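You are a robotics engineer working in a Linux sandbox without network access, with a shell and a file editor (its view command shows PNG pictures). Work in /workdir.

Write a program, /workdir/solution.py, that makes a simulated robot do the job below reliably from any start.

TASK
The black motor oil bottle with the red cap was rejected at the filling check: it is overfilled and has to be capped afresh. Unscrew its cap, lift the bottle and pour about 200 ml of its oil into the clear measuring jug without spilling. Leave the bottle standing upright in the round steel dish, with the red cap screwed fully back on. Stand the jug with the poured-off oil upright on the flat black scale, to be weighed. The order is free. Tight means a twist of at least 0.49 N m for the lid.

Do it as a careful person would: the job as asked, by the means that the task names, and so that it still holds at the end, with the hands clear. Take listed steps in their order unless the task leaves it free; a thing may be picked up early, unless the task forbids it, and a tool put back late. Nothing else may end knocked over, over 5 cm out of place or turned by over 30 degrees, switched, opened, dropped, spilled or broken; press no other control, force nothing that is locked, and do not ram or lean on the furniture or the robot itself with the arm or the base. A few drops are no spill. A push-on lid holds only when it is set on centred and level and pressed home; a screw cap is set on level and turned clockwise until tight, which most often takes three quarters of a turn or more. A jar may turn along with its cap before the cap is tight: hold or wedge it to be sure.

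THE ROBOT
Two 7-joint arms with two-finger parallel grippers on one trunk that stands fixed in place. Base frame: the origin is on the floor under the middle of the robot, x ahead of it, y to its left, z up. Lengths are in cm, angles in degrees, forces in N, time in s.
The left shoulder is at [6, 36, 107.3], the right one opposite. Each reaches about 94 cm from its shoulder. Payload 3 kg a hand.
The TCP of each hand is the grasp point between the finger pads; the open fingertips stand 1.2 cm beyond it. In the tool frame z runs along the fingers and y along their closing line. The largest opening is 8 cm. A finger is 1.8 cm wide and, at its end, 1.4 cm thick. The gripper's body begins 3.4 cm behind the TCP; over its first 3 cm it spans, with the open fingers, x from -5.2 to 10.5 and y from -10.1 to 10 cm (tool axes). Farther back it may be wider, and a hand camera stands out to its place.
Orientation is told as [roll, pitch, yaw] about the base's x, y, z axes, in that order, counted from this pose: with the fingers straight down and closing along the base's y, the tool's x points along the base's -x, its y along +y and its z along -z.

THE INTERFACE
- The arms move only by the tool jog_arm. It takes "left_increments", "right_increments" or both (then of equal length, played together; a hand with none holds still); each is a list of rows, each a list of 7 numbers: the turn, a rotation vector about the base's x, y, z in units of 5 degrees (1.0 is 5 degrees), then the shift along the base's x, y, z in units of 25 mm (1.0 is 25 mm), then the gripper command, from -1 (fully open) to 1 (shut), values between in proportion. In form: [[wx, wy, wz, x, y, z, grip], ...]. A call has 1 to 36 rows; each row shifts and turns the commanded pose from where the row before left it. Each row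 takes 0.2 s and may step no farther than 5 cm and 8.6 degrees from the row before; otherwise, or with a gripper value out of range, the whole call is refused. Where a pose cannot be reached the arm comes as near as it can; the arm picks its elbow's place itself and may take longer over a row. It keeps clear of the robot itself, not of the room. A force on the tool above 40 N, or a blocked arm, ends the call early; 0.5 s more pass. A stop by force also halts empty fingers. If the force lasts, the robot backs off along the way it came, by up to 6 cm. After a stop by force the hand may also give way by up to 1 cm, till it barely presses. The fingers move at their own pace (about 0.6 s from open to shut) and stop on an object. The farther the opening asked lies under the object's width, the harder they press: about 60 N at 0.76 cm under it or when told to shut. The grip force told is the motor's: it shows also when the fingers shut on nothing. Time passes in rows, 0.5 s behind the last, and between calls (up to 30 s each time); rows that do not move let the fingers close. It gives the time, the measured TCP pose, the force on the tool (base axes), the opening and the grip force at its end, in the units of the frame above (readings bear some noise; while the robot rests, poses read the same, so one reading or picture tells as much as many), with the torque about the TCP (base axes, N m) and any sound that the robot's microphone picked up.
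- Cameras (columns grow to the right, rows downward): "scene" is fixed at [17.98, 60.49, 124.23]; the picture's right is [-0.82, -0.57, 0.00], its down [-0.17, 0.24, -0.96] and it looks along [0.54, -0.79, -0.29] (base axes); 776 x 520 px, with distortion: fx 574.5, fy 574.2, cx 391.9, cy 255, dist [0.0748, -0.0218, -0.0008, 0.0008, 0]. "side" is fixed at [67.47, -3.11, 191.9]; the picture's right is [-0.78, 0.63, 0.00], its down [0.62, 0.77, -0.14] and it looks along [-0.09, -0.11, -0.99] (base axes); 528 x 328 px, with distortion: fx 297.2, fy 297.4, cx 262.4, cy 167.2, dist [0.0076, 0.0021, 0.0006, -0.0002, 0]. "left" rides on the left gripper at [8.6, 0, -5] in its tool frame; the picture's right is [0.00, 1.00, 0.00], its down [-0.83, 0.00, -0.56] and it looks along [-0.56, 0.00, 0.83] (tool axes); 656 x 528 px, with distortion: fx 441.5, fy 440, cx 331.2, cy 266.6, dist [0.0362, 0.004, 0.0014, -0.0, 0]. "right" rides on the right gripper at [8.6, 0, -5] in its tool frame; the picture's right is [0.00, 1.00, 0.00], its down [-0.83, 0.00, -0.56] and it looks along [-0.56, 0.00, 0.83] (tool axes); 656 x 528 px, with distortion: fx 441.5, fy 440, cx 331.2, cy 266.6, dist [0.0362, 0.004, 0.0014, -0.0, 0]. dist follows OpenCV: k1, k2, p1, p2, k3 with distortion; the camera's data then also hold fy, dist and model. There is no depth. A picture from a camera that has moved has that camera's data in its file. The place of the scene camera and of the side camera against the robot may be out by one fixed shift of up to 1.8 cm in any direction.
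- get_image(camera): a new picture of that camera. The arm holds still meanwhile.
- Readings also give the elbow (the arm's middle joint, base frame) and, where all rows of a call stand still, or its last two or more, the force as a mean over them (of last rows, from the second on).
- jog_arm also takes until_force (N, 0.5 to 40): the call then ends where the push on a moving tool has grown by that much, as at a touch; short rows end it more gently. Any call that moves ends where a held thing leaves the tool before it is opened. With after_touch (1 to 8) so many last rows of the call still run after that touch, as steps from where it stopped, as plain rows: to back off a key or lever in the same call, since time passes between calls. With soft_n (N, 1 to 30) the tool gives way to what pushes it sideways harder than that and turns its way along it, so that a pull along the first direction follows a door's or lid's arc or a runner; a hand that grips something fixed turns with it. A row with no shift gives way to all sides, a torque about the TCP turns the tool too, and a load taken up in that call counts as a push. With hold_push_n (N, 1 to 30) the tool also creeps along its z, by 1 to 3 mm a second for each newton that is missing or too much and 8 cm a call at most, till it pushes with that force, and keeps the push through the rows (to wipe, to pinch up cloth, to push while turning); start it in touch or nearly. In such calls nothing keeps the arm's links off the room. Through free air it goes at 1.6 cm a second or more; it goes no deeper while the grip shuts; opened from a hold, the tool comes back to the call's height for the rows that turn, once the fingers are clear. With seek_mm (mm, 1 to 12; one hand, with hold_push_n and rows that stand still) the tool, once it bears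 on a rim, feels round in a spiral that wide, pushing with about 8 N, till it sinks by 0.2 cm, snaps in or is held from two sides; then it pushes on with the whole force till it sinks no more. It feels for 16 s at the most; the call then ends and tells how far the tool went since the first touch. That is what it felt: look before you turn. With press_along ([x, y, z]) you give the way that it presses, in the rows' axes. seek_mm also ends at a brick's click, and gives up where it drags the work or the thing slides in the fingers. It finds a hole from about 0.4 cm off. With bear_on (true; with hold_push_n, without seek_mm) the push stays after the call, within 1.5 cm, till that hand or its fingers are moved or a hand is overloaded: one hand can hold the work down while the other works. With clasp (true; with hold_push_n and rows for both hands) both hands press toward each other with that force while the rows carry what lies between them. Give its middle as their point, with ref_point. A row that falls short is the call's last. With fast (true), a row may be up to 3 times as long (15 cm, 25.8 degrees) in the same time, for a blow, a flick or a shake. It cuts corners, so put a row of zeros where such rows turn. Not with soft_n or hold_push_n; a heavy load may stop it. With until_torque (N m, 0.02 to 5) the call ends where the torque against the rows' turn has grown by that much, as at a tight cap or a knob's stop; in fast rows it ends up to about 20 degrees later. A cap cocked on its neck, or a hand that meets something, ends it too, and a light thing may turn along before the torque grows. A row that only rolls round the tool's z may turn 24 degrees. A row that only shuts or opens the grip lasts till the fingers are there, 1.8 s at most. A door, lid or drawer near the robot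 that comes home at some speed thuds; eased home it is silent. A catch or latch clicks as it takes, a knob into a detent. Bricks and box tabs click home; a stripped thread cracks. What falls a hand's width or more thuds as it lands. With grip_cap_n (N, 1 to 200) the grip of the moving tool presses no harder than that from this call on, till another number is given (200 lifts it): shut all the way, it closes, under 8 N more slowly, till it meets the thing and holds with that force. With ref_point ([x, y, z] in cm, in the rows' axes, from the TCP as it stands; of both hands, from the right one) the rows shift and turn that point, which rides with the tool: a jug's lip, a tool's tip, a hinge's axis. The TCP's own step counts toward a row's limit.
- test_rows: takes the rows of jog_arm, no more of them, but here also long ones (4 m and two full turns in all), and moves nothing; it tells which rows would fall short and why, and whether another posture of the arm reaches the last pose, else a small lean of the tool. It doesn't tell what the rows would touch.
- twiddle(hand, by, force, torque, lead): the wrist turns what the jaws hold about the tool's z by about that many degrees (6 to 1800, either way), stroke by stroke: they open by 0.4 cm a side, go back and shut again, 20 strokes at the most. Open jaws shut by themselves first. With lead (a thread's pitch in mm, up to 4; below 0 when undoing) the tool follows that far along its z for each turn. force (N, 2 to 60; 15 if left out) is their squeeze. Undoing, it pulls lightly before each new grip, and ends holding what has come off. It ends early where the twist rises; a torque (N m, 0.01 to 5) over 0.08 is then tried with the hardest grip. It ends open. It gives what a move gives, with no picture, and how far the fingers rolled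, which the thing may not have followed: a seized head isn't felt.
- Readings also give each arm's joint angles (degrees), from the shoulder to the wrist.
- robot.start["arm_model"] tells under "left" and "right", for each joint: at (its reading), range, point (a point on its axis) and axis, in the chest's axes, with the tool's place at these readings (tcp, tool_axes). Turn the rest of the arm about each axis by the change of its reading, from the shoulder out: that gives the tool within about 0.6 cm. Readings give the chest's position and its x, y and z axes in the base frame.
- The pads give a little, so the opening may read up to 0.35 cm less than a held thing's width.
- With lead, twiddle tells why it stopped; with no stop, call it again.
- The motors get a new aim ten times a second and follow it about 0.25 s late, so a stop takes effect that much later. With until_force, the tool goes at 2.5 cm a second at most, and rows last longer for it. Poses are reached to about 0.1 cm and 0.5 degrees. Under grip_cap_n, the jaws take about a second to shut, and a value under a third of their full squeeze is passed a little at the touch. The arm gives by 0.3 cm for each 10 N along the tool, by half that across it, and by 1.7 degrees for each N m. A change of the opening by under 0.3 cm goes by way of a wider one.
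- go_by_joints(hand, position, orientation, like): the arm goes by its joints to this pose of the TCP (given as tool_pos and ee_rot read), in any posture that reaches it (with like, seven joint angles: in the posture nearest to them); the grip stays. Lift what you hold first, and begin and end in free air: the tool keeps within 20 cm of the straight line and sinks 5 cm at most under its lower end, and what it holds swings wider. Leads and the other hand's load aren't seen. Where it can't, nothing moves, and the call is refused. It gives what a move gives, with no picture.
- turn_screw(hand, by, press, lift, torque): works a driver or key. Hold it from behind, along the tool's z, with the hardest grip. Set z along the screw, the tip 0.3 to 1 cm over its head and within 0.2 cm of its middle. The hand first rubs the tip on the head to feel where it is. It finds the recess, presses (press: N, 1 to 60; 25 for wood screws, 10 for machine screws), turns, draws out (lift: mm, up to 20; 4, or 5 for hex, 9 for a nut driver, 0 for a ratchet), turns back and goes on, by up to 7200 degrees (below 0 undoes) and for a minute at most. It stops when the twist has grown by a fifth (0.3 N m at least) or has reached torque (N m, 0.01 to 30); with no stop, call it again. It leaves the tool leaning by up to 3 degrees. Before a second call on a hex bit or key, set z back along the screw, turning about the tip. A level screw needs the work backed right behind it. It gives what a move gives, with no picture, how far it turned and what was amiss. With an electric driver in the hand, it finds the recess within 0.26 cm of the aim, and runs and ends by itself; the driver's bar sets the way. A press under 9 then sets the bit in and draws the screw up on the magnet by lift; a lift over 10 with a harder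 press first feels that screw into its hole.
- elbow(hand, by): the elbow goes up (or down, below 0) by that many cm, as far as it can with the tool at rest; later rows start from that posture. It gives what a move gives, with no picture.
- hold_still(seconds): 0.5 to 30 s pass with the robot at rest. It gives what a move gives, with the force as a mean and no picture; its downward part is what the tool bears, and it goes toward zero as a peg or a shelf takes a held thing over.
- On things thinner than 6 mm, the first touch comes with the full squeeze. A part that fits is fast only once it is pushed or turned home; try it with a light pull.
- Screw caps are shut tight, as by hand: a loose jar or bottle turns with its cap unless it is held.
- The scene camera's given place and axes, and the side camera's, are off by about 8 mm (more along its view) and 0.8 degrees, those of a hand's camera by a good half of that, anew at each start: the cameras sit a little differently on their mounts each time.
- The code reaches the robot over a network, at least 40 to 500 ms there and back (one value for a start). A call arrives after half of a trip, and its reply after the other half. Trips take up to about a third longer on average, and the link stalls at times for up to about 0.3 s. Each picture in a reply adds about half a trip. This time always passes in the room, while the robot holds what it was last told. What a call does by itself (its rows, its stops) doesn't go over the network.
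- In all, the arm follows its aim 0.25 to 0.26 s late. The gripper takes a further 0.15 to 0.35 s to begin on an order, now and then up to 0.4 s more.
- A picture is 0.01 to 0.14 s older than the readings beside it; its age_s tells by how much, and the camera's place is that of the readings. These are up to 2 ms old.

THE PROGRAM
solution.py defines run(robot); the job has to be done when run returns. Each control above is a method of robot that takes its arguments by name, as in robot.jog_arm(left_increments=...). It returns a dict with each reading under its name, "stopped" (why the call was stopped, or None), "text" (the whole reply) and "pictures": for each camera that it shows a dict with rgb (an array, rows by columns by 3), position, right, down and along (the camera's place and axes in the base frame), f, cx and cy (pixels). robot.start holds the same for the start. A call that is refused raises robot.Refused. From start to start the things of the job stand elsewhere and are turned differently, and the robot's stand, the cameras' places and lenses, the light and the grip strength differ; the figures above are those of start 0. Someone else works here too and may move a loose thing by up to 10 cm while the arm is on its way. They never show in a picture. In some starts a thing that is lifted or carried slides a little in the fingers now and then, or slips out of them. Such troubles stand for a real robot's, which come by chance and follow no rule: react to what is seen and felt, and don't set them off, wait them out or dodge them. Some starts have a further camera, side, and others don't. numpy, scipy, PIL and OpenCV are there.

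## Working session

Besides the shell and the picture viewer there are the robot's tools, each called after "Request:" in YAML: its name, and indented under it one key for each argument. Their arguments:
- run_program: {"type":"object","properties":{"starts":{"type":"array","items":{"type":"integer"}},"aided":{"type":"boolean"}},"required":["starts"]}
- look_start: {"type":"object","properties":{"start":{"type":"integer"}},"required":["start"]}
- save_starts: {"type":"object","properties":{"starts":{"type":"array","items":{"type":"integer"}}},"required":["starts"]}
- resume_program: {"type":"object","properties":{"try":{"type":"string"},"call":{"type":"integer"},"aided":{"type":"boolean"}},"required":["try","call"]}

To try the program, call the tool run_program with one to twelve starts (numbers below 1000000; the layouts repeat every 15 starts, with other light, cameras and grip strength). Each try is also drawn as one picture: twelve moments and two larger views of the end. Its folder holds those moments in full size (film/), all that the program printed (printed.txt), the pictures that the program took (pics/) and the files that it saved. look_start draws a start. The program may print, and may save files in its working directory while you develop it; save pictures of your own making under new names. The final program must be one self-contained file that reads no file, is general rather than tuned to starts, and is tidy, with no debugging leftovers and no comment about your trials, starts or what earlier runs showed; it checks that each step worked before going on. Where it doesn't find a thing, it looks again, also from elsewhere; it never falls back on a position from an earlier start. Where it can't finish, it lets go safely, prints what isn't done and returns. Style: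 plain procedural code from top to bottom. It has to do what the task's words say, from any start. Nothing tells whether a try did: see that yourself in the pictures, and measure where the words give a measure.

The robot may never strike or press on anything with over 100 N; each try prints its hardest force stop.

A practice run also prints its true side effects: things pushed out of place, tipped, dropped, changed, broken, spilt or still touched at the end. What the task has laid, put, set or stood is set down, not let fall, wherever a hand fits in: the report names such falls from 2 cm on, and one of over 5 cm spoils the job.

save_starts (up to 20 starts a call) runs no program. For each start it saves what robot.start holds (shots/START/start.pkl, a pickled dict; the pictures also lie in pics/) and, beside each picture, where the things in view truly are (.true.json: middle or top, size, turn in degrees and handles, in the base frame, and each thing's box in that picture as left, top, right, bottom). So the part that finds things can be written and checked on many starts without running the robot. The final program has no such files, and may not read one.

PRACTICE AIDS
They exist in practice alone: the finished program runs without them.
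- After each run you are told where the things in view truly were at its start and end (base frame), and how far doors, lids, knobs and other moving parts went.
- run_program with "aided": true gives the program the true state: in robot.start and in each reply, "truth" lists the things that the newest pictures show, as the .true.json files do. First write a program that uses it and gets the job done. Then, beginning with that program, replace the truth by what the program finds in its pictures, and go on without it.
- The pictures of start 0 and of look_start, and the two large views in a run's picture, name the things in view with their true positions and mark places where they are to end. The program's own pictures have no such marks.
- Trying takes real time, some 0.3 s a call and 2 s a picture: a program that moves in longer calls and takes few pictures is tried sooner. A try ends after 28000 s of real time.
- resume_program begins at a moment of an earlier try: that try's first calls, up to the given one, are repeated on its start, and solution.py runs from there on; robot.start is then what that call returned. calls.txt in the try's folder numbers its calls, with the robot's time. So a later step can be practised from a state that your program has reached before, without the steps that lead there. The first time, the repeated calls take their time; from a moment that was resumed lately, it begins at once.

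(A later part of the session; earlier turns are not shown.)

```bash
cd /workdir && cat p1.py
```

```text
"""Pours 200 ml of oil from the bottle into the jug, recaps the bottle and puts both away."""
import cv2
import numpy as np
from scipy.optimize import least_squares, minimize
from scipy.spatial.transform import Rotation

# Lengths are in cm, angles in degrees, forces in N. A place is [x, y, z of the foot, yaw].
BOTTLE_LENGTH, BOTTLE_WIDTH, MOUTH_HEIGHT, MOUTH_RADIUS = 11.7, 5.8, 21.0, 1.7
CAP_RADIUS, CAP_HEIGHT, CAP_FOOT = 2.0, 2.2, 20.4
JUG_RADIUS, JUG_HEIGHT, JUG_TAPER, JUG_WEIGHT = 5.95, 14.5, 4.9, 1.57
DISH_RADIUS, DISH_HEIGHT, DISH_FLOOR = 7.4, 4.2, 1.4
SCALE_LENGTH, SCALE_WIDTH, SCALE_HEIGHT, PAN_OFFSET = 22.0, 17.0, 1.8, 1.8
OIL_WEIGHT = 9.81 * 0.87e-3    # of one ml
PORTION = 200 * OIL_WEIGHT
UP = np.array([0.0, 0.0, 1.0])


# ---------------------------------------------------------------- shapes

def turn(axes, angles):
    return Rotation.from_euler(axes, angles, degrees=True).as_matrix()


def heading(yaw):
    return np.array([np.cos(np.radians(yaw)), np.sin(np.radians(yaw)), 0.0])


def bearing(vector):
    return np.degrees(np.arctan2(vector[1], vector[0]))


def wrap(angle, period=360.0):
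    return (angle + period / 2) % period - period / 2


def apart(a, b):
    """The distance of two points or places, seen from above."""
    return np.hypot(a[0] - b[0], a[1] - b[1])


def ring(radius, z, length=0.0, width=0.0, x=0.0):
    """Points round a level circle, or round a rectangle with corners of that radius."""
    a = np.radians(np.arange(-175, 180, 10))
    return np.c_[x + radius * np.cos(a) + np.sign(np.cos(a)) * max(length / 2 - radius, 0),
                 radius * np.sin(a) + np.sign(np.sin(a)) * max(width / 2 - radius, 0), z + 0 * a]


def stand(points, place):
    cos, sin, _ = heading(place[3])
    return points @ np.array([[cos, sin, 0], [-sin, cos, 0], [0, 0, 1]]) + place[:3]


SPOUT = 1.2 * np.exp(-((180 - abs(np.arange(-175, 180, 10))) / 25) ** 2)
JUG_RIM = ring(1.0, JUG_HEIGHT) * np.c_[JUG_RADIUS + SPOUT, JUG_RADIUS + SPOUT, 1 + 0 * SPOUT]

# Each thing: its convex parts with their weights, the picture layers that show it with the step
# from outside to inside that counts as a clear edge, the search's spacing and the trusted match.
# The cap and the mouth are placed by the foot of the bottle under them.
CAP = dict(name="cap", edges=dict(red=0.15), spacing=1.0, trusted=0.6,
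           parts=[(np.r_[ring(CAP_RADIUS, CAP_FOOT), ring(CAP_RADIUS - 0.05, CAP_FOOT + CAP_HEIGHT - 0.1)], 1)])
MOUTH = dict(name="bottle's mouth", edges=dict(dark=0.6, grey=-0.12), spacing=0.7, trusted=0.66,
             parts=[(ring(MOUTH_RADIUS, MOUTH_HEIGHT), 1)])
BOTTLE = dict(name="bottle", edges=dict(black=0.15),
              parts=[(np.r_[ring(2.2, 0.5, BOTTLE_LENGTH, BOTTLE_WIDTH), ring(2.2, 13.7, 11.4, BOTTLE_WIDTH),
                            ring(1.7, 15.9, 10.6, 4.4), ring(1.9, 20.0)], 1)])
JUG = dict(name="jug", edges=dict(grey=0.04), spacing=1.5, trusted=0.45, yaws=np.arange(0, 360, 10),
           parts=[(np.r_[ring(4.65, 0.0), JUG_RIM], 0.8),
                  (np.r_[ring(0.3, 12.5, 4.0, 2.2, 7.8), ring(0.3, 12.0, 1.0, 2.2, 9.5)], 0.1),
                  (np.r_[ring(0.3, 12.0, 1.0, 2.2, 9.5), ring(0.3, 4.0, 1.0, 2.0, 8.8)], 0.1)])
DISH = dict(name="dish", edges=dict(grey=0.1), spacing=1.5, trusted=0.5,
            parts=[(np.r_[ring(6.2, 0.2), ring(DISH_RADIUS, DISH_HEIGHT)], 1)])
SCALE = dict(name="scale", edges=dict(grey=0.15), spacing=2.0, trusted=0.4, yaws=np.arange(-45, 46, 5),
             parts=[(np.r_[ring(1.5, 0.6, SCALE_LENGTH, SCALE_WIDTH),
                           ring(1.5, SCALE_HEIGHT, SCALE_LENGTH, SCALE_WIDTH)], 1)])


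# ---------------------------------------------------------------- cameras

def camera_axes(view):
    return np.array([view["right"], view["down"], view["along"]], float)


def project(view, points):
    local = (points - view["position"]) @ camera_axes(view).T
    x, y = (local[:, :2] / np.maximum(local[:, 2:], 1.0)).T
    k1, k2, p1, p2, k3 = view["dist"]
    r = np.minimum(x * x + y * y, 1.5)
    return np.c_[view["f"] * (x * k + 2 * p1 * x * y + p2 * (r + 2 * x * x)) + view["cx"],
                 view["fy"] * (y * k + p1 * (r + 2 * y * y) + 2 * p2 * x * y) + view["cy"]]


def rays(view, pixels):
    """Lines of sight through these pixels, in the camera's own axes."""
    matrix = np.array([[view["f"], 0, view["cx"]], [0, view["fy"], view["cy"]], [0, 0, 1]])
    flat = cv2.undistortPoints(np.reshape(pixels, (-1, 1, 2)).astype(float), matrix, np.array(view["dist"], float))
    return np.c_[flat[:, 0], np.ones(len(flat))]


def on_level(view, sights, z):
    lines = sights @ camera_axes(view)
    return view["position"] + lines * (z - view["position"][2]) / np.minimum(lines[:, 2:], -1e-3)


def remount(view, mount):
    """The view with its camera turned and shifted on its mount."""
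    axes = camera_axes(view)
    right, down, along = Rotation.from_rotvec(mount[:3], degrees=True).as_matrix() @ axes
    return dict(view, position=view["position"] + mount[3:6] @ axes, right=right, down=down, along=along)


def calibrate(views):
    """How the camera sits on its mount and how high the bench is, from the bench's grain."""
    sift = cv2.SIFT_create(2500, contrastThreshold=0.012)
    spots = []
    for view in views:
        keys, looks = sift.detectAndCompute(cv2.cvtColor(view["rgb"], cv2.COLOR_RGB2GRAY), view["free"])
        spots.append((rays(view, np.array([key.pt for key in keys]) - 0.25), looks))
    pairs = []
    for i in range(len(views)):
        for j in range(i):
            found = cv2.BFMatcher().knnMatch(spots[i][1], spots[j][1], k=2)
            found = [a for a, b in found if a.distance < 0.75 * b.distance]
            pairs.append((i, j, spots[i][0][[m.queryIdx for m in found]], spots[j][0][[m.trainIdx for m in found]]))

    def gaps(x):
        moved = [remount(view, x) for view in views]
        return np.concatenate([on_level(moved[i], a, x[6]) - on_level(moved[j], b, x[6])
                               for i, j, a, b in pairs])[:, :2]

    x = max((np.r_[np.zeros(6), z] for z in np.arange(60, 100, 0.5)),
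            key=lambda x: np.exp(-(gaps(x) ** 2).sum(1) / 4).sum())
    for limit in (3.0, 1.0, 0.4):
        close = np.linalg.norm(gaps(x), axis=1) < limit
        x = least_squares(lambda x: np.r_[gaps(x)[close].ravel(), 0.3 * x[:6]], x,
                          loss="soft_l1", f_scale=limit / 6).x
    return x[:6], x[6], close.sum()


def prepare(picture, mount):
    """A hand camera's picture with the layers in which things stand out; the fingers are left out."""
    view = remount(picture, mount)
    r, g, b = cv2.split(cv2.GaussianBlur(picture["rgb"].astype(np.float32), (0, 0), 1.0))
    view["grey"] = (b - r) / (r + b + 12)
    view["red"] = (r - g - abs(g - b)) / (r + g + b + 30)
    view["dark"] = -np.log(r + g + b + 20)
    view["black"] = np.where(view["red"] > 0.15, 0, view["grey"]) + 0.1 * view["dark"]
    view["free"] = np.ones(r.shape, np.uint8)
    view["free"][int(0.74 * len(r)):] = 0
    return view


def hide(view, points):
    """Leaves out the part of the view that a convex body covers."""
    points = points[(points - view["position"]) @ view["along"] > 2]
    if len(points):
        hull = cv2.convexHull(project(view, points).astype(np.int32))
        cv2.fillConvexPoly(view["free"], hull, 0)
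        cv2.polylines(view["free"], [hull], True, 0, 16)


# ---------------------------------------------------------------- fitting outlines

def outline_match(views, thing, place, gap=0.3):
    """How much of the thing's outline shows as an edge in each view if it stands at this place."""
    scores = np.zeros(len(views))
    for points, weight in thing["parts"]:
        points = stand(points, place)
        middle = points.mean(0)
        for k, view in enumerate(views):
            depth = (middle - view["position"]) @ view["along"]
            if depth < 0.55 * np.linalg.norm(middle - view["position"]):
                continue
            hull = cv2.convexHull(project(view, points).astype(np.float32))[:, 0]
            hull = np.append(hull, hull[:1], axis=0).astype(float).view(complex)[:, 0]
            walked = np.append(0, np.cumsum(abs(np.diff(hull))))
            line = np.interp(np.linspace(0, walked[-1], 161), walked, hull)
            outward = -1j * np.diff(line) / (abs(np.diff(line)) + 1e-9) * max(gap * view["f"] / depth, 1.5)
            spots = (line[1:] + line[:-1]) / 2 + np.outer([-1, 1], outward)
            u, v = spots.real.astype(np.float32), spots.imag.astype(np.float32)
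            steps = [np.subtract(*cv2.remap(view[layer], u, v, cv2.INTER_LINEAR)) / clear
                     for layer, clear in thing["edges"].items()]
            free = cv2.remap(view["free"], u, v, cv2.INTER_NEAREST).min(0)
            scores[k] += weight * np.mean(free * np.tanh(np.max(steps, axis=0)))
    return scores


def best(views, thing, places):
    return max(places, key=lambda place: outline_match(views, thing, place).sum())


def refine(views, thing, place, loose=(0, 1), gaps=(0.6, 0.25, 0.1)):
    """The best place near this one, changing only the entries named in loose."""
    place = np.array(place, float)
    basis = np.diag([1.0, 1.0, 1.0, 8.0])[list(loose)]
    for gap in gaps:
        simplex = np.vstack([np.zeros(len(loose)), gap * np.eye(len(loose))])
        step = minimize(lambda d: -outline_match(views, thing, place + d @ basis, gap).sum(), simplex[0],
                        method="Nelder-Mead", options=dict(initial_simplex=simplex, xatol=0.01, fatol=1e-3)).x
        place += step @ basis
    return place


def search(views, thing, around, reach=(12, 12), loose=(0, 1)):
    """The best place within reach (along x, along y) of a place, and its match in each view."""
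    body, spacing = dict(thing, parts=thing["parts"][:1]), thing["spacing"]
    xs, ys = (np.arange(-(r // spacing), r // spacing + 1) * spacing for r in reach)
    grid = np.array([[x, y, 0, 0] for x in xs for y in ys]) + around
    scores = np.array([outline_match(views, body, place, spacing).sum() for place in grid])
    found = []
    for _ in range(4):
        place = grid[scores.argmax()]
        scores[np.linalg.norm(grid - place, axis=1) < 2.5 * spacing] = -np.inf
        place = refine(views, body, place, gaps=(spacing, spacing / 2))
        if "yaws" in thing:
            turned = sorted((np.r_[place[:3], yaw] for yaw in thing["yaws"]),
                            key=lambda p: -outline_match(views, thing, p, 0.6).sum())
            found += [refine(views, thing, p, loose + (3,)) for p in turned[:3]]
        else:
            found.append(refine(views, thing, place, loose))
    place = best(views, thing, found)
    return place, outline_match(views, thing, place)
```

```bash
cd /workdir && cat p2.py
```

```text
# ---------------------------------------------------------------- moving

# Tool axes with the fingers down, and with the fingers ahead and the camera on top.
DOWN = np.diag([-1.0, 1.0, -1.0])
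LEVEL = np.array([[0.0, 0.0, 1.0], [0.0, -1.0, 0.0], [1.0, 0.0, 0.0]])
CAMERA, CAMERA_TILT = np.array([8.6, 0.0, -5.0]), 34.2
HAND = (np.r_[ring(1, 1.2, 2, 11), ring(1, -3.4, 7, 20), ring(1, -10, 7, 20)],
        np.r_[ring(2, -3.4, 13, 8, 4), ring(2, -10, 13, 8, 4), ring(6, -12), ring(6, -30)])
SHOULDER = dict(left=np.array([6.0, 36.0, 107.3]), right=np.array([6.0, -36.0, 107.3]))
PARK = dict(left=np.array([55.0, 32.0, 120.0]), right=np.array([50.0, -28.0, 120.0]))
WRIST_RANGE = (-209, 119)
STILL = np.zeros(3)

now = {}                               # the newest readings
grips = dict(left=-1.0, right=-1.0)    # the gripper commands that stand
loads = dict(left=None, right=None)    # what each hand holds
mounts = {}                            # how each hand camera sits
bench = {}                             # the bench's height as each hand measures it
places = {}                            # where each thing was last seen
oil = {}                               # weights of the open bottle, and the tilt last poured at


class Trouble(Exception):
    """A step has not worked."""


def expect(fact, otherwise):
    if not fact:
        raise Trouble(otherwise)


def pose(hand):
    return np.array(now[hand + "_tool_pos"]), turn("xyz", now[hand + "_ee_rot"]) @ DOWN


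def upright(yaw):
    return turn("z", yaw) @ DOWN


def jog(robot, hand, steps, **options):
    """Plays steps of (turn, shift); tells why they were stopped, or None."""
    rows = [[float(n) for n in (*spin / 5, *shift / 2.5, grips[hand])] for spin, shift in steps]
    for first in range(0, len(rows), 36):
        now.update(robot.jog_arm(**{hand + "_increments": rows[first:first + 36]}, **options))
        if now["stopped"]:
            break
    return now["stopped"]


def move(robot, hand, position, axes=None, step=3.5, spin=8.0, **options):
    """Goes straight toward a pose, turning the way round that the wrist allows."""
    here, facing = pose(hand)
    twist = Rotation.from_matrix((facing if axes is None else axes) @ facing.T).as_rotvec(degrees=True)
    wrist = now[hand + "_joint angles"][6] + twist @ facing[:, 2] * (1 if hand == "right" else -1)
    if np.linalg.norm(twist) > 100 and not WRIST_RANGE[0] < wrist < WRIST_RANGE[1]:
        twist *= 1 - 360 / np.linalg.norm(twist)
    count = int(max(1, np.ceil(np.linalg.norm(position - here) / step), np.ceil(np.linalg.norm(twist) / spin)))
    return jog(robot, hand, [(twist / count, (position - here) / count)] * count, **options)


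def travel(robot, hand, position, axes=None, **options):
    """A move through free air."""
    stopped = move(robot, hand, position, axes, **options)
    expect(not stopped, f"the {hand} hand was stopped: {stopped}")


def arrive(robot, hand, position, axes, **options):
    """A move through free air that has to end right at its pose."""
    travel(robot, hand, position, axes, **options)
    travel(robot, hand, position, axes, step=1, spin=3)
    expect(np.linalg.norm(pose(hand)[0] - position) < 0.6, f"the {hand} hand does not reach its place")


def rise(robot, hand, z):
    """Goes straight up to this height unless the hand is above it."""
    here = pose(hand)[0]
    if here[2] < z - 0.5:
        travel(robot, hand, np.r_[here[:2], z], step=2)


def repose(robot, position, orientation, joints):
    """Brings the empty right arm into another posture."""
    now.update(robot.go_by_joints(hand="right", position=position, orientation=orientation, like=joints))
    expect(not now["stopped"], f"the right arm was stopped: {now['stopped']}")


def fingers(robot, hand, opening):
    grips[hand] = 1 - opening / 4
    jog(robot, hand, [(STILL, STILL)])
    return now[hand + "_opening"]


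def weigh(robot, hand, seconds):
    now.update(robot.hold_still(seconds=seconds))
    return -now[hand + "_mean force"][2]


# ---------------------------------------------------------------- holding

def grasp(robot, hand, thing, place, width):
    """Shuts the hand on a thing and notes how it lies in the hand and where it was taken from."""
    fingers(robot, hand, 0)
    position, axes = pose(hand)
    loads[hand] = dict(thing=thing, width=width, rest=(position, axes), lifted=False,
                       shape=(stand(thing["parts"][0][0], place) - position) @ axes)
    expect(holds(hand), f"the {hand} hand has not gripped the {thing['name']}")


def holds(hand):
    return loads[hand] is not None and abs(now[hand + "_opening"] - loads[hand]["width"]) < 0.4


def carry(robot, hand, position, axes, step=1.5, spin=3.0):
    move(robot, hand, position, axes, step, spin)
    expect(holds(hand), f"the {loads[hand]['thing']['name']} has slipped out of the fingers")
    expect(not now["stopped"], f"the {hand} hand was stopped: {now['stopped']}")


def lift(robot, hand, height, weight):
    """Takes up the load, makes sure that the hand bears it, and raises it to its carrying height."""
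    position, axes = pose(hand)
    loads[hand].update(lifted=True, clear=position[2] + height, weight=weight)
    carry(robot, hand, position + 1.5 * UP, axes, step=0.5)
    expect(weigh(robot, hand, 1) > weight / 2, f"the {loads[hand]['thing']['name']} has not come up with the hand")
    carry(robot, hand, position + height * UP, axes)


def bring(robot, hand, position, axes):
    """Carries the load at its carrying height to above this pose."""
    here, facing = pose(hand)
    clear = loads[hand]["clear"]
    if here[2] < clear - 1:
        carry(robot, hand, np.r_[here[:2], clear], facing)
    carry(robot, hand, np.r_[position[:2], clear], axes)


def set_down(robot, hand, position, axes):
    """Lowers the load till it stands; tells how far above the expected height that is."""
    load = loads[hand]
    if pose(hand)[0][2] > position[2] + 3.5:
        carry(robot, hand, position + 3 * UP, axes)
    move(robot, hand, position - 3 * UP, axes, step=0.2, until_force=max(0.75 * load["weight"], 2.5))
    for _ in range(14):
        expect(holds(hand), f"the {load['thing']['name']} has slipped out of the fingers")
        if weigh(robot, hand, 0.5) < 0.25 * load["weight"] + 0.3:
            return pose(hand)[0][2] - position[2]
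        jog(robot, hand, [(STILL, -0.15 * UP)])
    raise Trouble(f"the {load['thing']['name']} has met nothing to stand on")


def ease_open(robot, hand, width):
    """Opens the fingers bit by bit, and over again while the thing clings to one of them."""
    for _ in range(4):
        fingers(robot, hand, width + 0.6)
        fingers(robot, hand, width + 1.4)
        weigh(robot, hand, 2)
        note("ease", None, now[hand + "_mean force"], None)
        if np.linalg.norm(now[hand + "_mean force"]) < 0.9:
            break
        fingers(robot, hand, width + 0.2)


def let_go(robot, hand):
    """Opens the hand and draws it back along its fingers."""
    width = loads[hand]["width"]
    ease_open(robot, hand, width)
    fingers(robot, hand, min(width + 3, 8))
    position, axes = pose(hand)
    travel(robot, hand, position - 3 * axes[:, 2], step=0.5, until_force=4)
    loads[hand] = None
    travel(robot, hand, position - 7 * axes[:, 2], step=2)
    grips[hand] = -1.0


def withdraw(robot, hand):
    """Takes the hand up and away from the things on the bench."""
    position, axes = pose(hand)
    level = hand == "right" and axes[2, 2] > -0.5
    if level and position[2] < 105:
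        travel(robot, hand, position - 12 * axes[:, 2])
    rise(robot, hand, 114)
    if level:
        repose(robot, list(PARK[hand]), [0, 0, 0], [3, -10, 5, 110, 2, 80, 7])
    else:
        travel(robot, hand, PARK[hand], DOWN)


# ---------------------------------------------------------------- looking

def look(robot, hand):
    """A picture from a hand's camera, without what the hands and their loads cover."""
    now.update(robot.hold_still(seconds=0.5))
    view = prepare(robot.get_image(camera=hand)["pictures"][hand], mounts.get(hand, np.zeros(6)))
    for side, load in loads.items():
        position, axes = pose(side)
        for shape in HAND if side != hand else ():
            hide(view, shape @ axes.T + position)
        if load and (side == hand or load["lifted"]):
            hide(view, load["shape"] @ axes.T + position)
    return view


def look_at(robot, hand, spot, distance, yaw, tilt):
    """A picture of a spot from this distance, the camera leaning by tilt toward the heading yaw."""
    axes = turn("yz", [CAMERA_TILT - tilt, yaw]) @ DOWN
    eye = np.array(spot[:3]) + distance * turn("yz", [-tilt, yaw]) @ UP
    travel(robot, hand, eye - axes @ CAMERA, axes)
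    return look(robot, hand)


def find(robot, hand, thing, views=(), reach=(12, 12)):
    """Finds a thing round the place where it is thought to be, from further sides if need be."""
    guess = places[thing["name"]]
    side = 1 if hand == "right" else -1
    for y, distance, yaw, tilt in ((0, 46, 20, 18), (0, 48, -30, 24), (0, 48, 90, 12),
                                   (14, 52, 0, 20), (-14, 52, 0, 20)):
        views = views or [look_at(robot, hand, guess + [0, y, 3, 0], distance, side * yaw, tilt)]
        place, scores = search(views, thing, guess, reach)
        note("find", thing, place, scores)
        if scores.max() > thing["trusted"]:
            places[thing["name"]] = place
            return place
        views, reach = (), np.maximum(reach, 18)
    raise Trouble(f"the {thing['name']} is not to be seen")


def find_bottle(robot, top):
    """Finds the standing bottle by its cap or its mouth, with the left camera."""
    guess = places["bottle"]
    for distance, yaws in ((31, (-80, -40)), (31, (-15, -60)), (42, (-90, -30)), (50, (0, -60))):
        views = [look_at(robot, "left", guess[:3] + 17 * UP, distance, yaw, 34) for yaw in yaws]
        place, scores = search(views, top, guess, (distance / 2.5,) * 2, loose=(0, 1, 2))
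        note("find_bottle", top, place, scores)
        if scores.mean() > top["trusted"] and -1 < place[2] - bench["left"] < SCALE_HEIGHT + 1:
            place = best(views, BOTTLE, [np.r_[place[:3], yaw] for yaw in range(-90, 90, 5)])
            places["bottle"] = refine(views, BOTTLE, place, loose=(3,))
            note("bottle", BOTTLE, places["bottle"], outline_match(views, BOTTLE, places["bottle"]))
            return places["bottle"]
    raise Trouble("the bottle is not to be seen standing")


def confirm(view, thing, place, slack=1.0):
    """Makes sure that a new view shows the thing at this place rather than elsewhere."""
    there = outline_match([view], thing, refine([view], thing, place, gaps=(0.4, 0.2)))[0]
    elsewhere, scores = search([view], thing, place)
    note("confirm %.2f" % there, thing, elsewhere - place, scores)
    expect(there > 0.3 * thing["trusted"] and (apart(elsewhere, place) < slack or scores[0] < 0.95 * there),
           f"the {thing['name']} is no longer where it was")
```

```bash
cd /workdir && cat p3.py dbg.py
```

```text
# ---------------------------------------------------------------- the survey

# Spot, distance, yaw and tilt of the pictures that each hand takes of its half of the bench.
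SURVEY = dict(
    right=[((74, -36, 80), 52, -45, 24), ((73, -32, 80), 52, 10, 20), ((74, -22, 80), 52, 60, 22),
           ((70, -30, 80), 50, 120, 14), ((68, -34, 80), 50, 175, 8)],
    left=[((74, 38, 80), 52, 45, 24), ((73, 26, 80), 52, -10, 20), ((76, 4, 80), 56, -60, 26),
          ((66, 8, 80), 52, -120, 12), ((68, 24, 80), 52, -175, 8)])


def survey(robot):
    """Calibrates both hand cameras and finds the jug, the dish, the scale and the bottle."""
    mounts.clear()
    for hand, stands in SURVEY.items():
        views = [look_at(robot, hand, *where) for where in stands]
        mounts[hand], bench[hand], matches = calibrate(views)
        expect(matches > 150, f"the {hand} camera shows too little of the bench")
        views = [remount(view, mounts[hand]) for view in views]
        middle = np.r_[np.mean([where[0][:2] for where in stands], axis=0), bench[hand], 0]
        if hand == "right":
            places["jug"] = middle
            find(robot, hand, JUG, views, (20, 34))
            travel(robot, hand, PARK[hand], DOWN)
        else:
            places["dish"], places["scale"] = middle + [0, 12, 0, 0], middle - [0, 15, 0, 0]
            find(robot, hand, DISH, views, (20, 34))
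            scale = find(robot, hand, SCALE, views, (18, 22))
            places["bottle"] = search(views, CAP, scale + [0, 0, SCALE_HEIGHT, 0], (22, 22))[0]


# ---------------------------------------------------------------- the bottle in the right hand

HOLD_HEIGHT, HOLD_SHORT = 10.0, 2.6    # the grip: above the bottle's foot, short of its middle
CAP_HOLD = CAP_FOOT + CAP_HEIGHT / 2 + 0.1
CAP_REACH = 74.0                       # how far from its shoulder the left hand can work a cap


def side_hold(bottle):
    axes = turn("z", bottle[3]) @ LEVEL
    return bottle[:3] + HOLD_HEIGHT * UP - HOLD_SHORT * axes[:, 2], axes


def take_bottle(robot, top):
    """Grips the standing bottle by its body, from the side."""
    bottle = find_bottle(robot, top)
    hold, axes = side_hold(bottle)
    if pose("right")[1][2, 2] < -0.5:
        repose(robot, [48, -15, 114], [0, 90, 180], [64, 26, -14, 131, -125, 71, -15])
    if np.linalg.norm(pose("right")[0] - hold) > 10:
        travel(robot, "right", np.r_[(hold - 16 * axes[:, 2])[:2], pose("right")[0][2]], axes)
        travel(robot, "right", hold - 16 * axes[:, 2], axes)
    arrive(robot, "right", hold - 6.5 * axes[:, 2], axes)
    confirm(look(robot, "left"), top, bottle)
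    move(robot, "right", hold, axes, step=0.5, until_force=4)
    expect(apart(pose("right")[0], hold) < 0.8, "the right hand has met something in its way")
    confirm(look(robot, "left"), top, bottle)
    grasp(robot, "right", BOTTLE, bottle, BOTTLE_WIDTH - 0.2)


def find_scale(robot):
    """Finds the scale anew from the left, clear of the right arm."""
    find(robot, "left", SCALE, [look_at(robot, "left", places["scale"][:3], 52, -75, 38)])
    withdraw(robot, "left")


def pan():
    scale = places["scale"]
    return scale[:3] + PAN_OFFSET * heading(scale[3]) + SCALE_HEIGHT * UP


def stand_bottle(robot):
    """Stands the bottle on the scale, where the left hand reaches its cap, and keeps hold of it."""
    toward = heading(bearing(SHOULDER["left"] - pan()))
    place = np.r_[pan() + toward * np.clip(apart(pan(), SHOULDER["left"]) - CAP_REACH, 0, 6), 0]
    bring(robot, "right", *side_hold(place))
    note("stand", None, [set_down(robot, "right", *side_hold(place))], None)
    loads["right"].update(rest=pose("right"), lifted=False)
    places["bottle"] = place


def sight_top(robot, top):
    """Looks closely, from two sides, at the cap or mouth of the bottle that the right hand holds."""
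    guess = places["bottle"]
    for distance, yaws in ((17, (-105, -60)), (26, (-90, -45))):
        views = [look_at(robot, "left", guess[:3] + 21 * UP, distance, guess[3] + yaw, 40) for yaw in yaws]
        place, scores = search(views, top, guess, (3, 3), loose=(0, 1, 2))
        note("sight", top, place, scores)
        if scores.mean() > top["trusted"] and abs(place[2] - guess[2]) < 1:
            places["bottle"] = place
            return place
    raise Trouble(f"the {top['name']} is not to be seen")


def take_cap(robot, place, yaw):
    """Grips the cap from above; the place is that of a bottle under it."""
    hold, axes = place[:3] + CAP_HOLD * UP, upright(yaw)
    arrive(robot, "left", hold + 3 * UP, axes)
    confirm(look(robot, "left"), CAP, place)
    travel(robot, "left", hold, axes, step=0.6, until_force=6)
    grasp(robot, "left", CAP, place, 2 * CAP_RADIUS - 0.15)


def unscrew(robot):
    take_bottle(robot, CAP)
    if apart(places["bottle"], SHOULDER["left"]) > CAP_REACH + 0.7:
        lift(robot, "right", 1.5 + pan()[2] - places["bottle"][2], 8)
        stand_bottle(robot)
    take_cap(robot, sight_top(robot, CAP), 0)
    for _ in range(3):
        now.update(robot.twiddle(hand="left", by=-540, force=40, torque=2, lead=-3))
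        if "come off" in str(now["stopped"]):
            break
    expect(holds("left") and "come off" in str(now["stopped"]), "the cap has not come off")
    travel(robot, "left", pose("left")[0] + 3 * UP, step=0.5, until_force=8)
    loads["left"].update(lifted=True, rest=None)


# ---------------------------------------------------------------- pouring

LIP = np.array([11.7, 1.6, 2.65])    # the bottle's lower lip in the right tool's axes
DRY_TILT = 55                        # nothing runs out up to this tilt
YIELD = 0.42                         # N of oil that run out for each further degree


def tip(robot, tilt, height=None):
    """Tips the bottle with its lip over the jug, and lower the more it is tipped."""
    jug = places["jug"]
    yaw = bearing(jug[:3] - SHOULDER["right"]) - 33
    axes = turn("xz", [tilt, yaw]) @ LEVEL
    height = height or np.interp(tilt, [DRY_TILT, 68, 74], [19, 15, 6])
    lip = jug[:3] + (JUG_HEIGHT + height) * UP + 2.4 * heading(yaw + 90) - 0.9 * heading(yaw)
    carry(robot, "right", lip - axes @ LIP, axes)


def aim(robot):
    """Brings the lip down over the jug, with the left camera watching where the jug stands."""
    jug = places["jug"]
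    tip(robot, DRY_TILT)
    if "full" not in oil:
        oil["full"] = weigh(robot, "right", 25)
    confirm(look_at(robot, "left", jug[:3] + 5 * UP, 47, bearing(jug[:2] - [68, 30]), 74), JUG, jug, slack=2)
    tip(robot, 68)
    tip(robot, 74)
    weigh(robot, "right", 1)
    confirm(look(robot, "left"), JUG, jug, slack=2)


def run_oil(robot, poured):
    """Tips on in small steps until the wrist tells that the portion has nearly run out."""
    tilt = oil.get("tilt", 75.0)
    while poured < PORTION - 0.1:
        expect(tilt < 100, "no more oil runs out of the bottle")
        tip(robot, tilt)
        oil["tilt"] = tilt
        poured = oil["full"] - weigh(robot, "right", 3 if poured < 0.25 else 5)
        expect(holds("right"), "the bottle has slipped out of the fingers")
        note("pour", None, [tilt, poured], None)
        tilt += 1.3 if poured < 0.25 else np.clip(0.25 * (PORTION - poured) / YIELD, 0.15, 0.5)


def pour(robot):
    """Pours off the portion, and stands the bottle back on the scale."""
    if not holds("right"):
        find(robot, "right", JUG)
        withdraw(robot, "right")
        take_bottle(robot, MOUTH)
    withdraw(robot, "left")
    lift(robot, "right", 18, 7)
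    poured = oil["full"] - weigh(robot, "right", 20) if "full" in oil else 0
    for _ in range(4):
        if poured > PORTION - 0.12:
            break
        aim(robot)
        run_oil(robot, poured)
        tip(robot, 72, 7)
        weigh(robot, "right", 1.5)
        tip(robot, 68)
        tip(robot, DRY_TILT)
        poured = oil["full"] - weigh(robot, "right", 20)
        note("poured", None, [oil["full"], poured, poured / OIL_WEIGHT], None)
    oil["poured"] = poured
    withdraw(robot, "left")
    find_scale(robot)
    stand_bottle(robot)
    let_go(robot, "right")


# ---------------------------------------------------------------- capping

TIGHT = 0.7    # N m


def wrist_room():
    """How far the left hand can still turn clockwise."""
    return now["left_joint angles"][6] - WRIST_RANGE[0]


def set_cap_on(robot):
    """Sets the cap level on the neck, feeling for it if it lands on the rim."""
    seat = sight_top(robot, MOUTH)[:3] + CAP_HOLD * UP
    axes = upright(bearing(seat - SHOULDER["left"]) + 105)
    arrive(robot, "left", seat + 3.5 * UP, axes)
    for force in (4, 7):
        if pose("left")[0][2] > seat[2] + 0.9:
            move(robot, "left", seat - UP, axes, step=0.2, until_force=force)
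            note("touch", None, pose("left")[0] - seat, None)
    if pose("left")[0][2] > seat[2] + 0.9:
        jog(robot, "left", [(STILL, STILL)] * 5, hold_push_n=8, seek_mm=5)
        note("seek", None, pose("left")[0] - seat, None)
    expect(pose("left")[0][2] < seat[2] + 0.9, "the cap has not slid over the neck")
    loads["left"].update(lifted=False, rest=pose("left"))


def tighten(robot):
    """Turns the cap clockwise till it has run down its thread, then bit by bit till it is tight."""
    turned = 0
    for _ in range(4):
        room = wrist_room()
        stopped = jog(robot, "left", [(-8.5 * UP, STILL)] * int((room - 30) / 8.5), hold_push_n=5, until_torque=0.2)
        turned += room - wrist_room()
        if stopped:
            break
        ease_open(robot, "left", loads["left"]["width"])
        jog(robot, "left", [(8 * UP, STILL)] * 25)
        fingers(robot, "left", 0)
    expect(turned > 150, "the cap has jammed on its thread")
    twists = [0, 0]
    while np.mean(twists[-2:]) < TIGHT and wrist_room() > 3 and len(twists) < 45:
        jog(robot, "left", [(-(2 if twists[-1] < 0.5 else 1) * UP, STILL)])
        twists.append(abs(now["left_moment"][2]))
    note("tight", None, [turned, *pose("left")[0], len(twists), *twists[-3:]], None)
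    expect(np.mean(twists[-2:]) > TIGHT - 0.1, "the cap has not come tight")
    jog(robot, "left", [(2 * UP, STILL)] * 2)


def recap(robot):
    if holds("left"):
        take_bottle(robot, MOUTH)
    else:
        unscrew(robot)
    set_cap_on(robot)
    tighten(robot)
    let_go(robot, "left")
    let_go(robot, "right")


# ---------------------------------------------------------------- putting away

def bottle_to_dish(robot):
    """Carries the capped bottle by its cap into the dish."""
    withdraw(robot, "right")
    rise(robot, "left", 114)
    dish = find(robot, "left", DISH)
    bottle = find_bottle(robot, CAP)
    take_cap(robot, bottle, bottle[3] - 90)
    position, axes = pose("left")
    loads["left"].update(thing=BOTTLE, shape=(stand(BOTTLE["parts"][0][0], bottle) - position) @ axes)
    lift(robot, "left", bench["left"] + DISH_HEIGHT + 1.3 - bottle[2], 6.4)
    floor = dish[:3] + (DISH_FLOOR + position[2] - bottle[2]) * UP
    bring(robot, "left", floor, axes)
    confirm(look(robot, "left"), DISH, dish)
    high = set_down(robot, "left", floor, axes)
    note("dish down", None, [high], None)
    expect(abs(high) < 0.8, "the bottle has not come down on the dish's floor")
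    loads["left"].update(lifted=False)
    places["bottle"] = np.r_[dish[:2], dish[2] + DISH_FLOOR, bottle[3]]
    let_go(robot, "left")
    expect(apart(find_bottle(robot, CAP), dish) < 2, "the bottle does not stand in the dish")


def rim_hold(foot, side):
    """The pose that pinches the jug's wall on the side with this bearing."""
    return (foot[:3] + (JUG_RADIUS - 0.2) * heading(side) + (JUG_HEIGHT - 1.5) * UP,
            turn("xz", [-JUG_TAPER, side - 90]) @ DOWN)


def jug_to_scale(robot):
    """Carries the jug by its rim onto the scale."""
    find_scale(robot)
    find(robot, "right", JUG)
    jug = find(robot, "right", JUG, [look_at(robot, "right", places["jug"][:3] + 7 * UP, 38, 70, 16)])
    side = min((wrap(jug[3] + d - 150) + 150 for d in (*range(60, 121, 5), *range(240, 301, 5))),
               key=lambda side: abs(side - 150))
    hold, axes = rim_hold(jug, side)
    grips["right"] = 0.1
    arrive(robot, "right", hold - 6 * axes[:, 2], axes)
    confirm(look(robot, "right"), JUG, jug)
    travel(robot, "right", hold, axes, step=0.5, until_force=4)
    grasp(robot, "right", JUG, jug, 0.5)
    lift(robot, "right", pan()[2] + 1.7 - jug[2], JUG_WEIGHT + oil["poured"])
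    hold, axes = rim_hold(pan(), 205)
    bring(robot, "right", hold, axes)
    confirm(look_at(robot, "left", places["scale"][:3], 52, -75, 38), SCALE, places["scale"])
    high = set_down(robot, "right", hold, axes)
    note("jug down", None, [high], None)
    expect(abs(high) < 0.9, "the jug has not come down on the scale")
    loads["right"].update(lifted=False)
    places["jug"] = np.r_[pan(), jug[3] + 205 - side]
    let_go(robot, "right")
    withdraw(robot, "right")
    for yaw in (-75, -30):
        v = look_at(robot, "left", pan() + 7 * UP, 45, yaw, 42)
        note("final", JUG, *search([v], JUG, places["jug"], (4, 4)))


# ---------------------------------------------------------------- the job

def clear_hand(robot, hand):
    """Stands back what the hand carries and takes the hand away; a loose cap stays in it."""
    load = loads[hand]
    if load and (load["rest"] or not holds(hand)):
        if load["lifted"] and holds(hand):
            bring(robot, hand, *load["rest"])
            set_down(robot, hand, *load["rest"])
            load["lifted"] = False
        let_go(robot, hand)
    withdraw(robot, hand)
    if not loads[hand]:
        fingers(robot, hand, 8)


def lay_cap_down(robot):
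    """Lays the loose cap into the dish, for when the job cannot be finished."""
    spot = find(robot, "left", DISH)[:3] + (DISH_FLOOR + CAP_HOLD - CAP_FOOT) * UP
    loads["left"].update(rest=(spot, DOWN), clear=114, weight=0.1)
    clear_hand(robot, "left")


def attempt(step, *arguments):
    """Runs a step; tells whether it has worked."""
    try:
        step(*arguments)
        return True
    except (Trouble, arguments[0].Refused) as trouble:
        print(f"{step.__name__}: {trouble}")
        note("TROUBLE " + str(trouble), None, [], None)
        return False


def clear_hands(robot):
    for hand in ("left", "right"):
        for _ in range(3):
            if attempt(clear_hand, robot, hand):
                break


STEPS = ((survey, "find the things"), (unscrew, "unscrew the cap"), (pour, "pour 200 ml into the jug"),
         (recap, "screw the cap back on"), (bottle_to_dish, "stand the bottle in the dish"),
         (jug_to_scale, "stand the jug on the scale"))


def run(robot):
    now.update(robot.start)
    for number, (step, _) in enumerate(STEPS):
        for _ in range(5):
            if attempt(step, robot):
                break
            clear_hands(robot)
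        else:
            if holds("left") and not loads["left"]["rest"]:
                attempt(lay_cap_down, robot)
            print(f"Not done: {', '.join(words for _, words in STEPS[number:])}.")
            return
    clear_hands(robot)
    print(f"Done: about {oil['poured'] / OIL_WEIGHT:.0f} ml poured.")


# ---- development wrapper (not part of the final program)
import json, time
_run = run
QUICK = False
_T0 = time.time()


_F = open("notes.txt", "w")


def say(*a):
    print(*a, file=_F, flush=True)


def note(tag, thing, place, scores):
    say("t%.0f" % now["time_s"], tag, thing["name"] if thing else "", np.array(place, float), "" if scores is None else np.array(scores))


class Spy:
    def __init__(self, robot):
        self.r = robot; self.start = robot.start; self.Refused = robot.Refused; self.n = 0; self.log = open("log.jsonl", "w"); self.last = {}
        self.note("start", {}, robot.start)

    def note(self, name, k, r):
        d = {a: (b.tolist() if hasattr(b, "tolist") else b) for a, b in r.items() if a not in ("pictures", "arm_model", "text")}
        d["call"] = name; d["n"] = self.n; d["clock"] = round(time.time() - _T0, 1)
        d["args"] = {a: (len(b) if a.endswith("increments") else b) for a, b in k.items()}
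        d["extra"] = [l for l in r.get("text", "").split("\n") if not l.startswith(("left_", "right_", "chest", "time", "right joints", "left joints", "truth", "stopped"))][:4]
        self.log.write(json.dumps(d, default=lambda o: o.tolist() if hasattr(o, "tolist") else str(o)) + "\n"); self.log.flush()
        if name == "jog_arm" and any("reach" in l or "short" in l for l in d["extra"]): say("   [%d] SHORT" % self.n, d["extra"])
        if r.get("stopped"): say("   [%d t%.0f] stop %s %s" % (self.n, r["time_s"], name, r["stopped"][:150]))
        if r.get("sound") or any("sound" in l or "heard" in l for l in d["extra"]): say("   [%d] SOUND" % self.n, r.get("sound"), d["extra"])
        if "left_tool_pos" not in r: return
        for t in r.get("truth") or []:
            if t["name"] in ("lid", "measuring jug", "steel parts dish", "parts scale", "motor oil bottle"):
                by = {"lid": [("left", "cap"), ("left", "bottle"), ("right", "bottle")], "measuring jug": [("right", "jug")], "motor oil bottle": [("right", "bottle"), ("left", "bottle")]}.get(t["name"], [])
                hs = [h for h, n in by if loads[h] and loads[h]["thing"]["name"] == n]
                c = np.array(t["centre"], float); frame = "world"
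                if hs:
                    frame = hs[0]; c = (c - r[frame + "_tool_pos"]) @ (turn("xyz", r[frame + "_ee_rot"]) @ DOWN)
                old = self.last.get(t["name"])
                if old is None or old[0] != frame or abs(c - old[1]).max() > 0.3:
                    say("      [%d t%.0f] %s %s %s %s yaw %s tilt %s" % (self.n, r["time_s"], "MOVED" if old and old[0] == frame else "true", t["name"], frame, c, t.get("yaw"), t.get("tilt")), (c - old[1]) if old and old[0] == frame else "")
                    self.last[t["name"]] = (frame, c)

    def __getattr__(self, name):
        def call(**k):
            self.n += 1; r = getattr(self.r, name)(**k); self.note(name, k, r); return r
        return call


def run(robot):
    if QUICK:
        globals()["run_oil"] = lambda robot, poured: globals().update(PORTION=-1)
        _w = weigh; globals()["weigh"] = lambda robot, hand, seconds: _w(robot, hand, min(seconds, 3))
    np.set_printoptions(precision=2, suppress=True, linewidth=170)
    _run(Spy(robot)); print("CLOCK", round(time.time() - _T0), now["time_s"])
```

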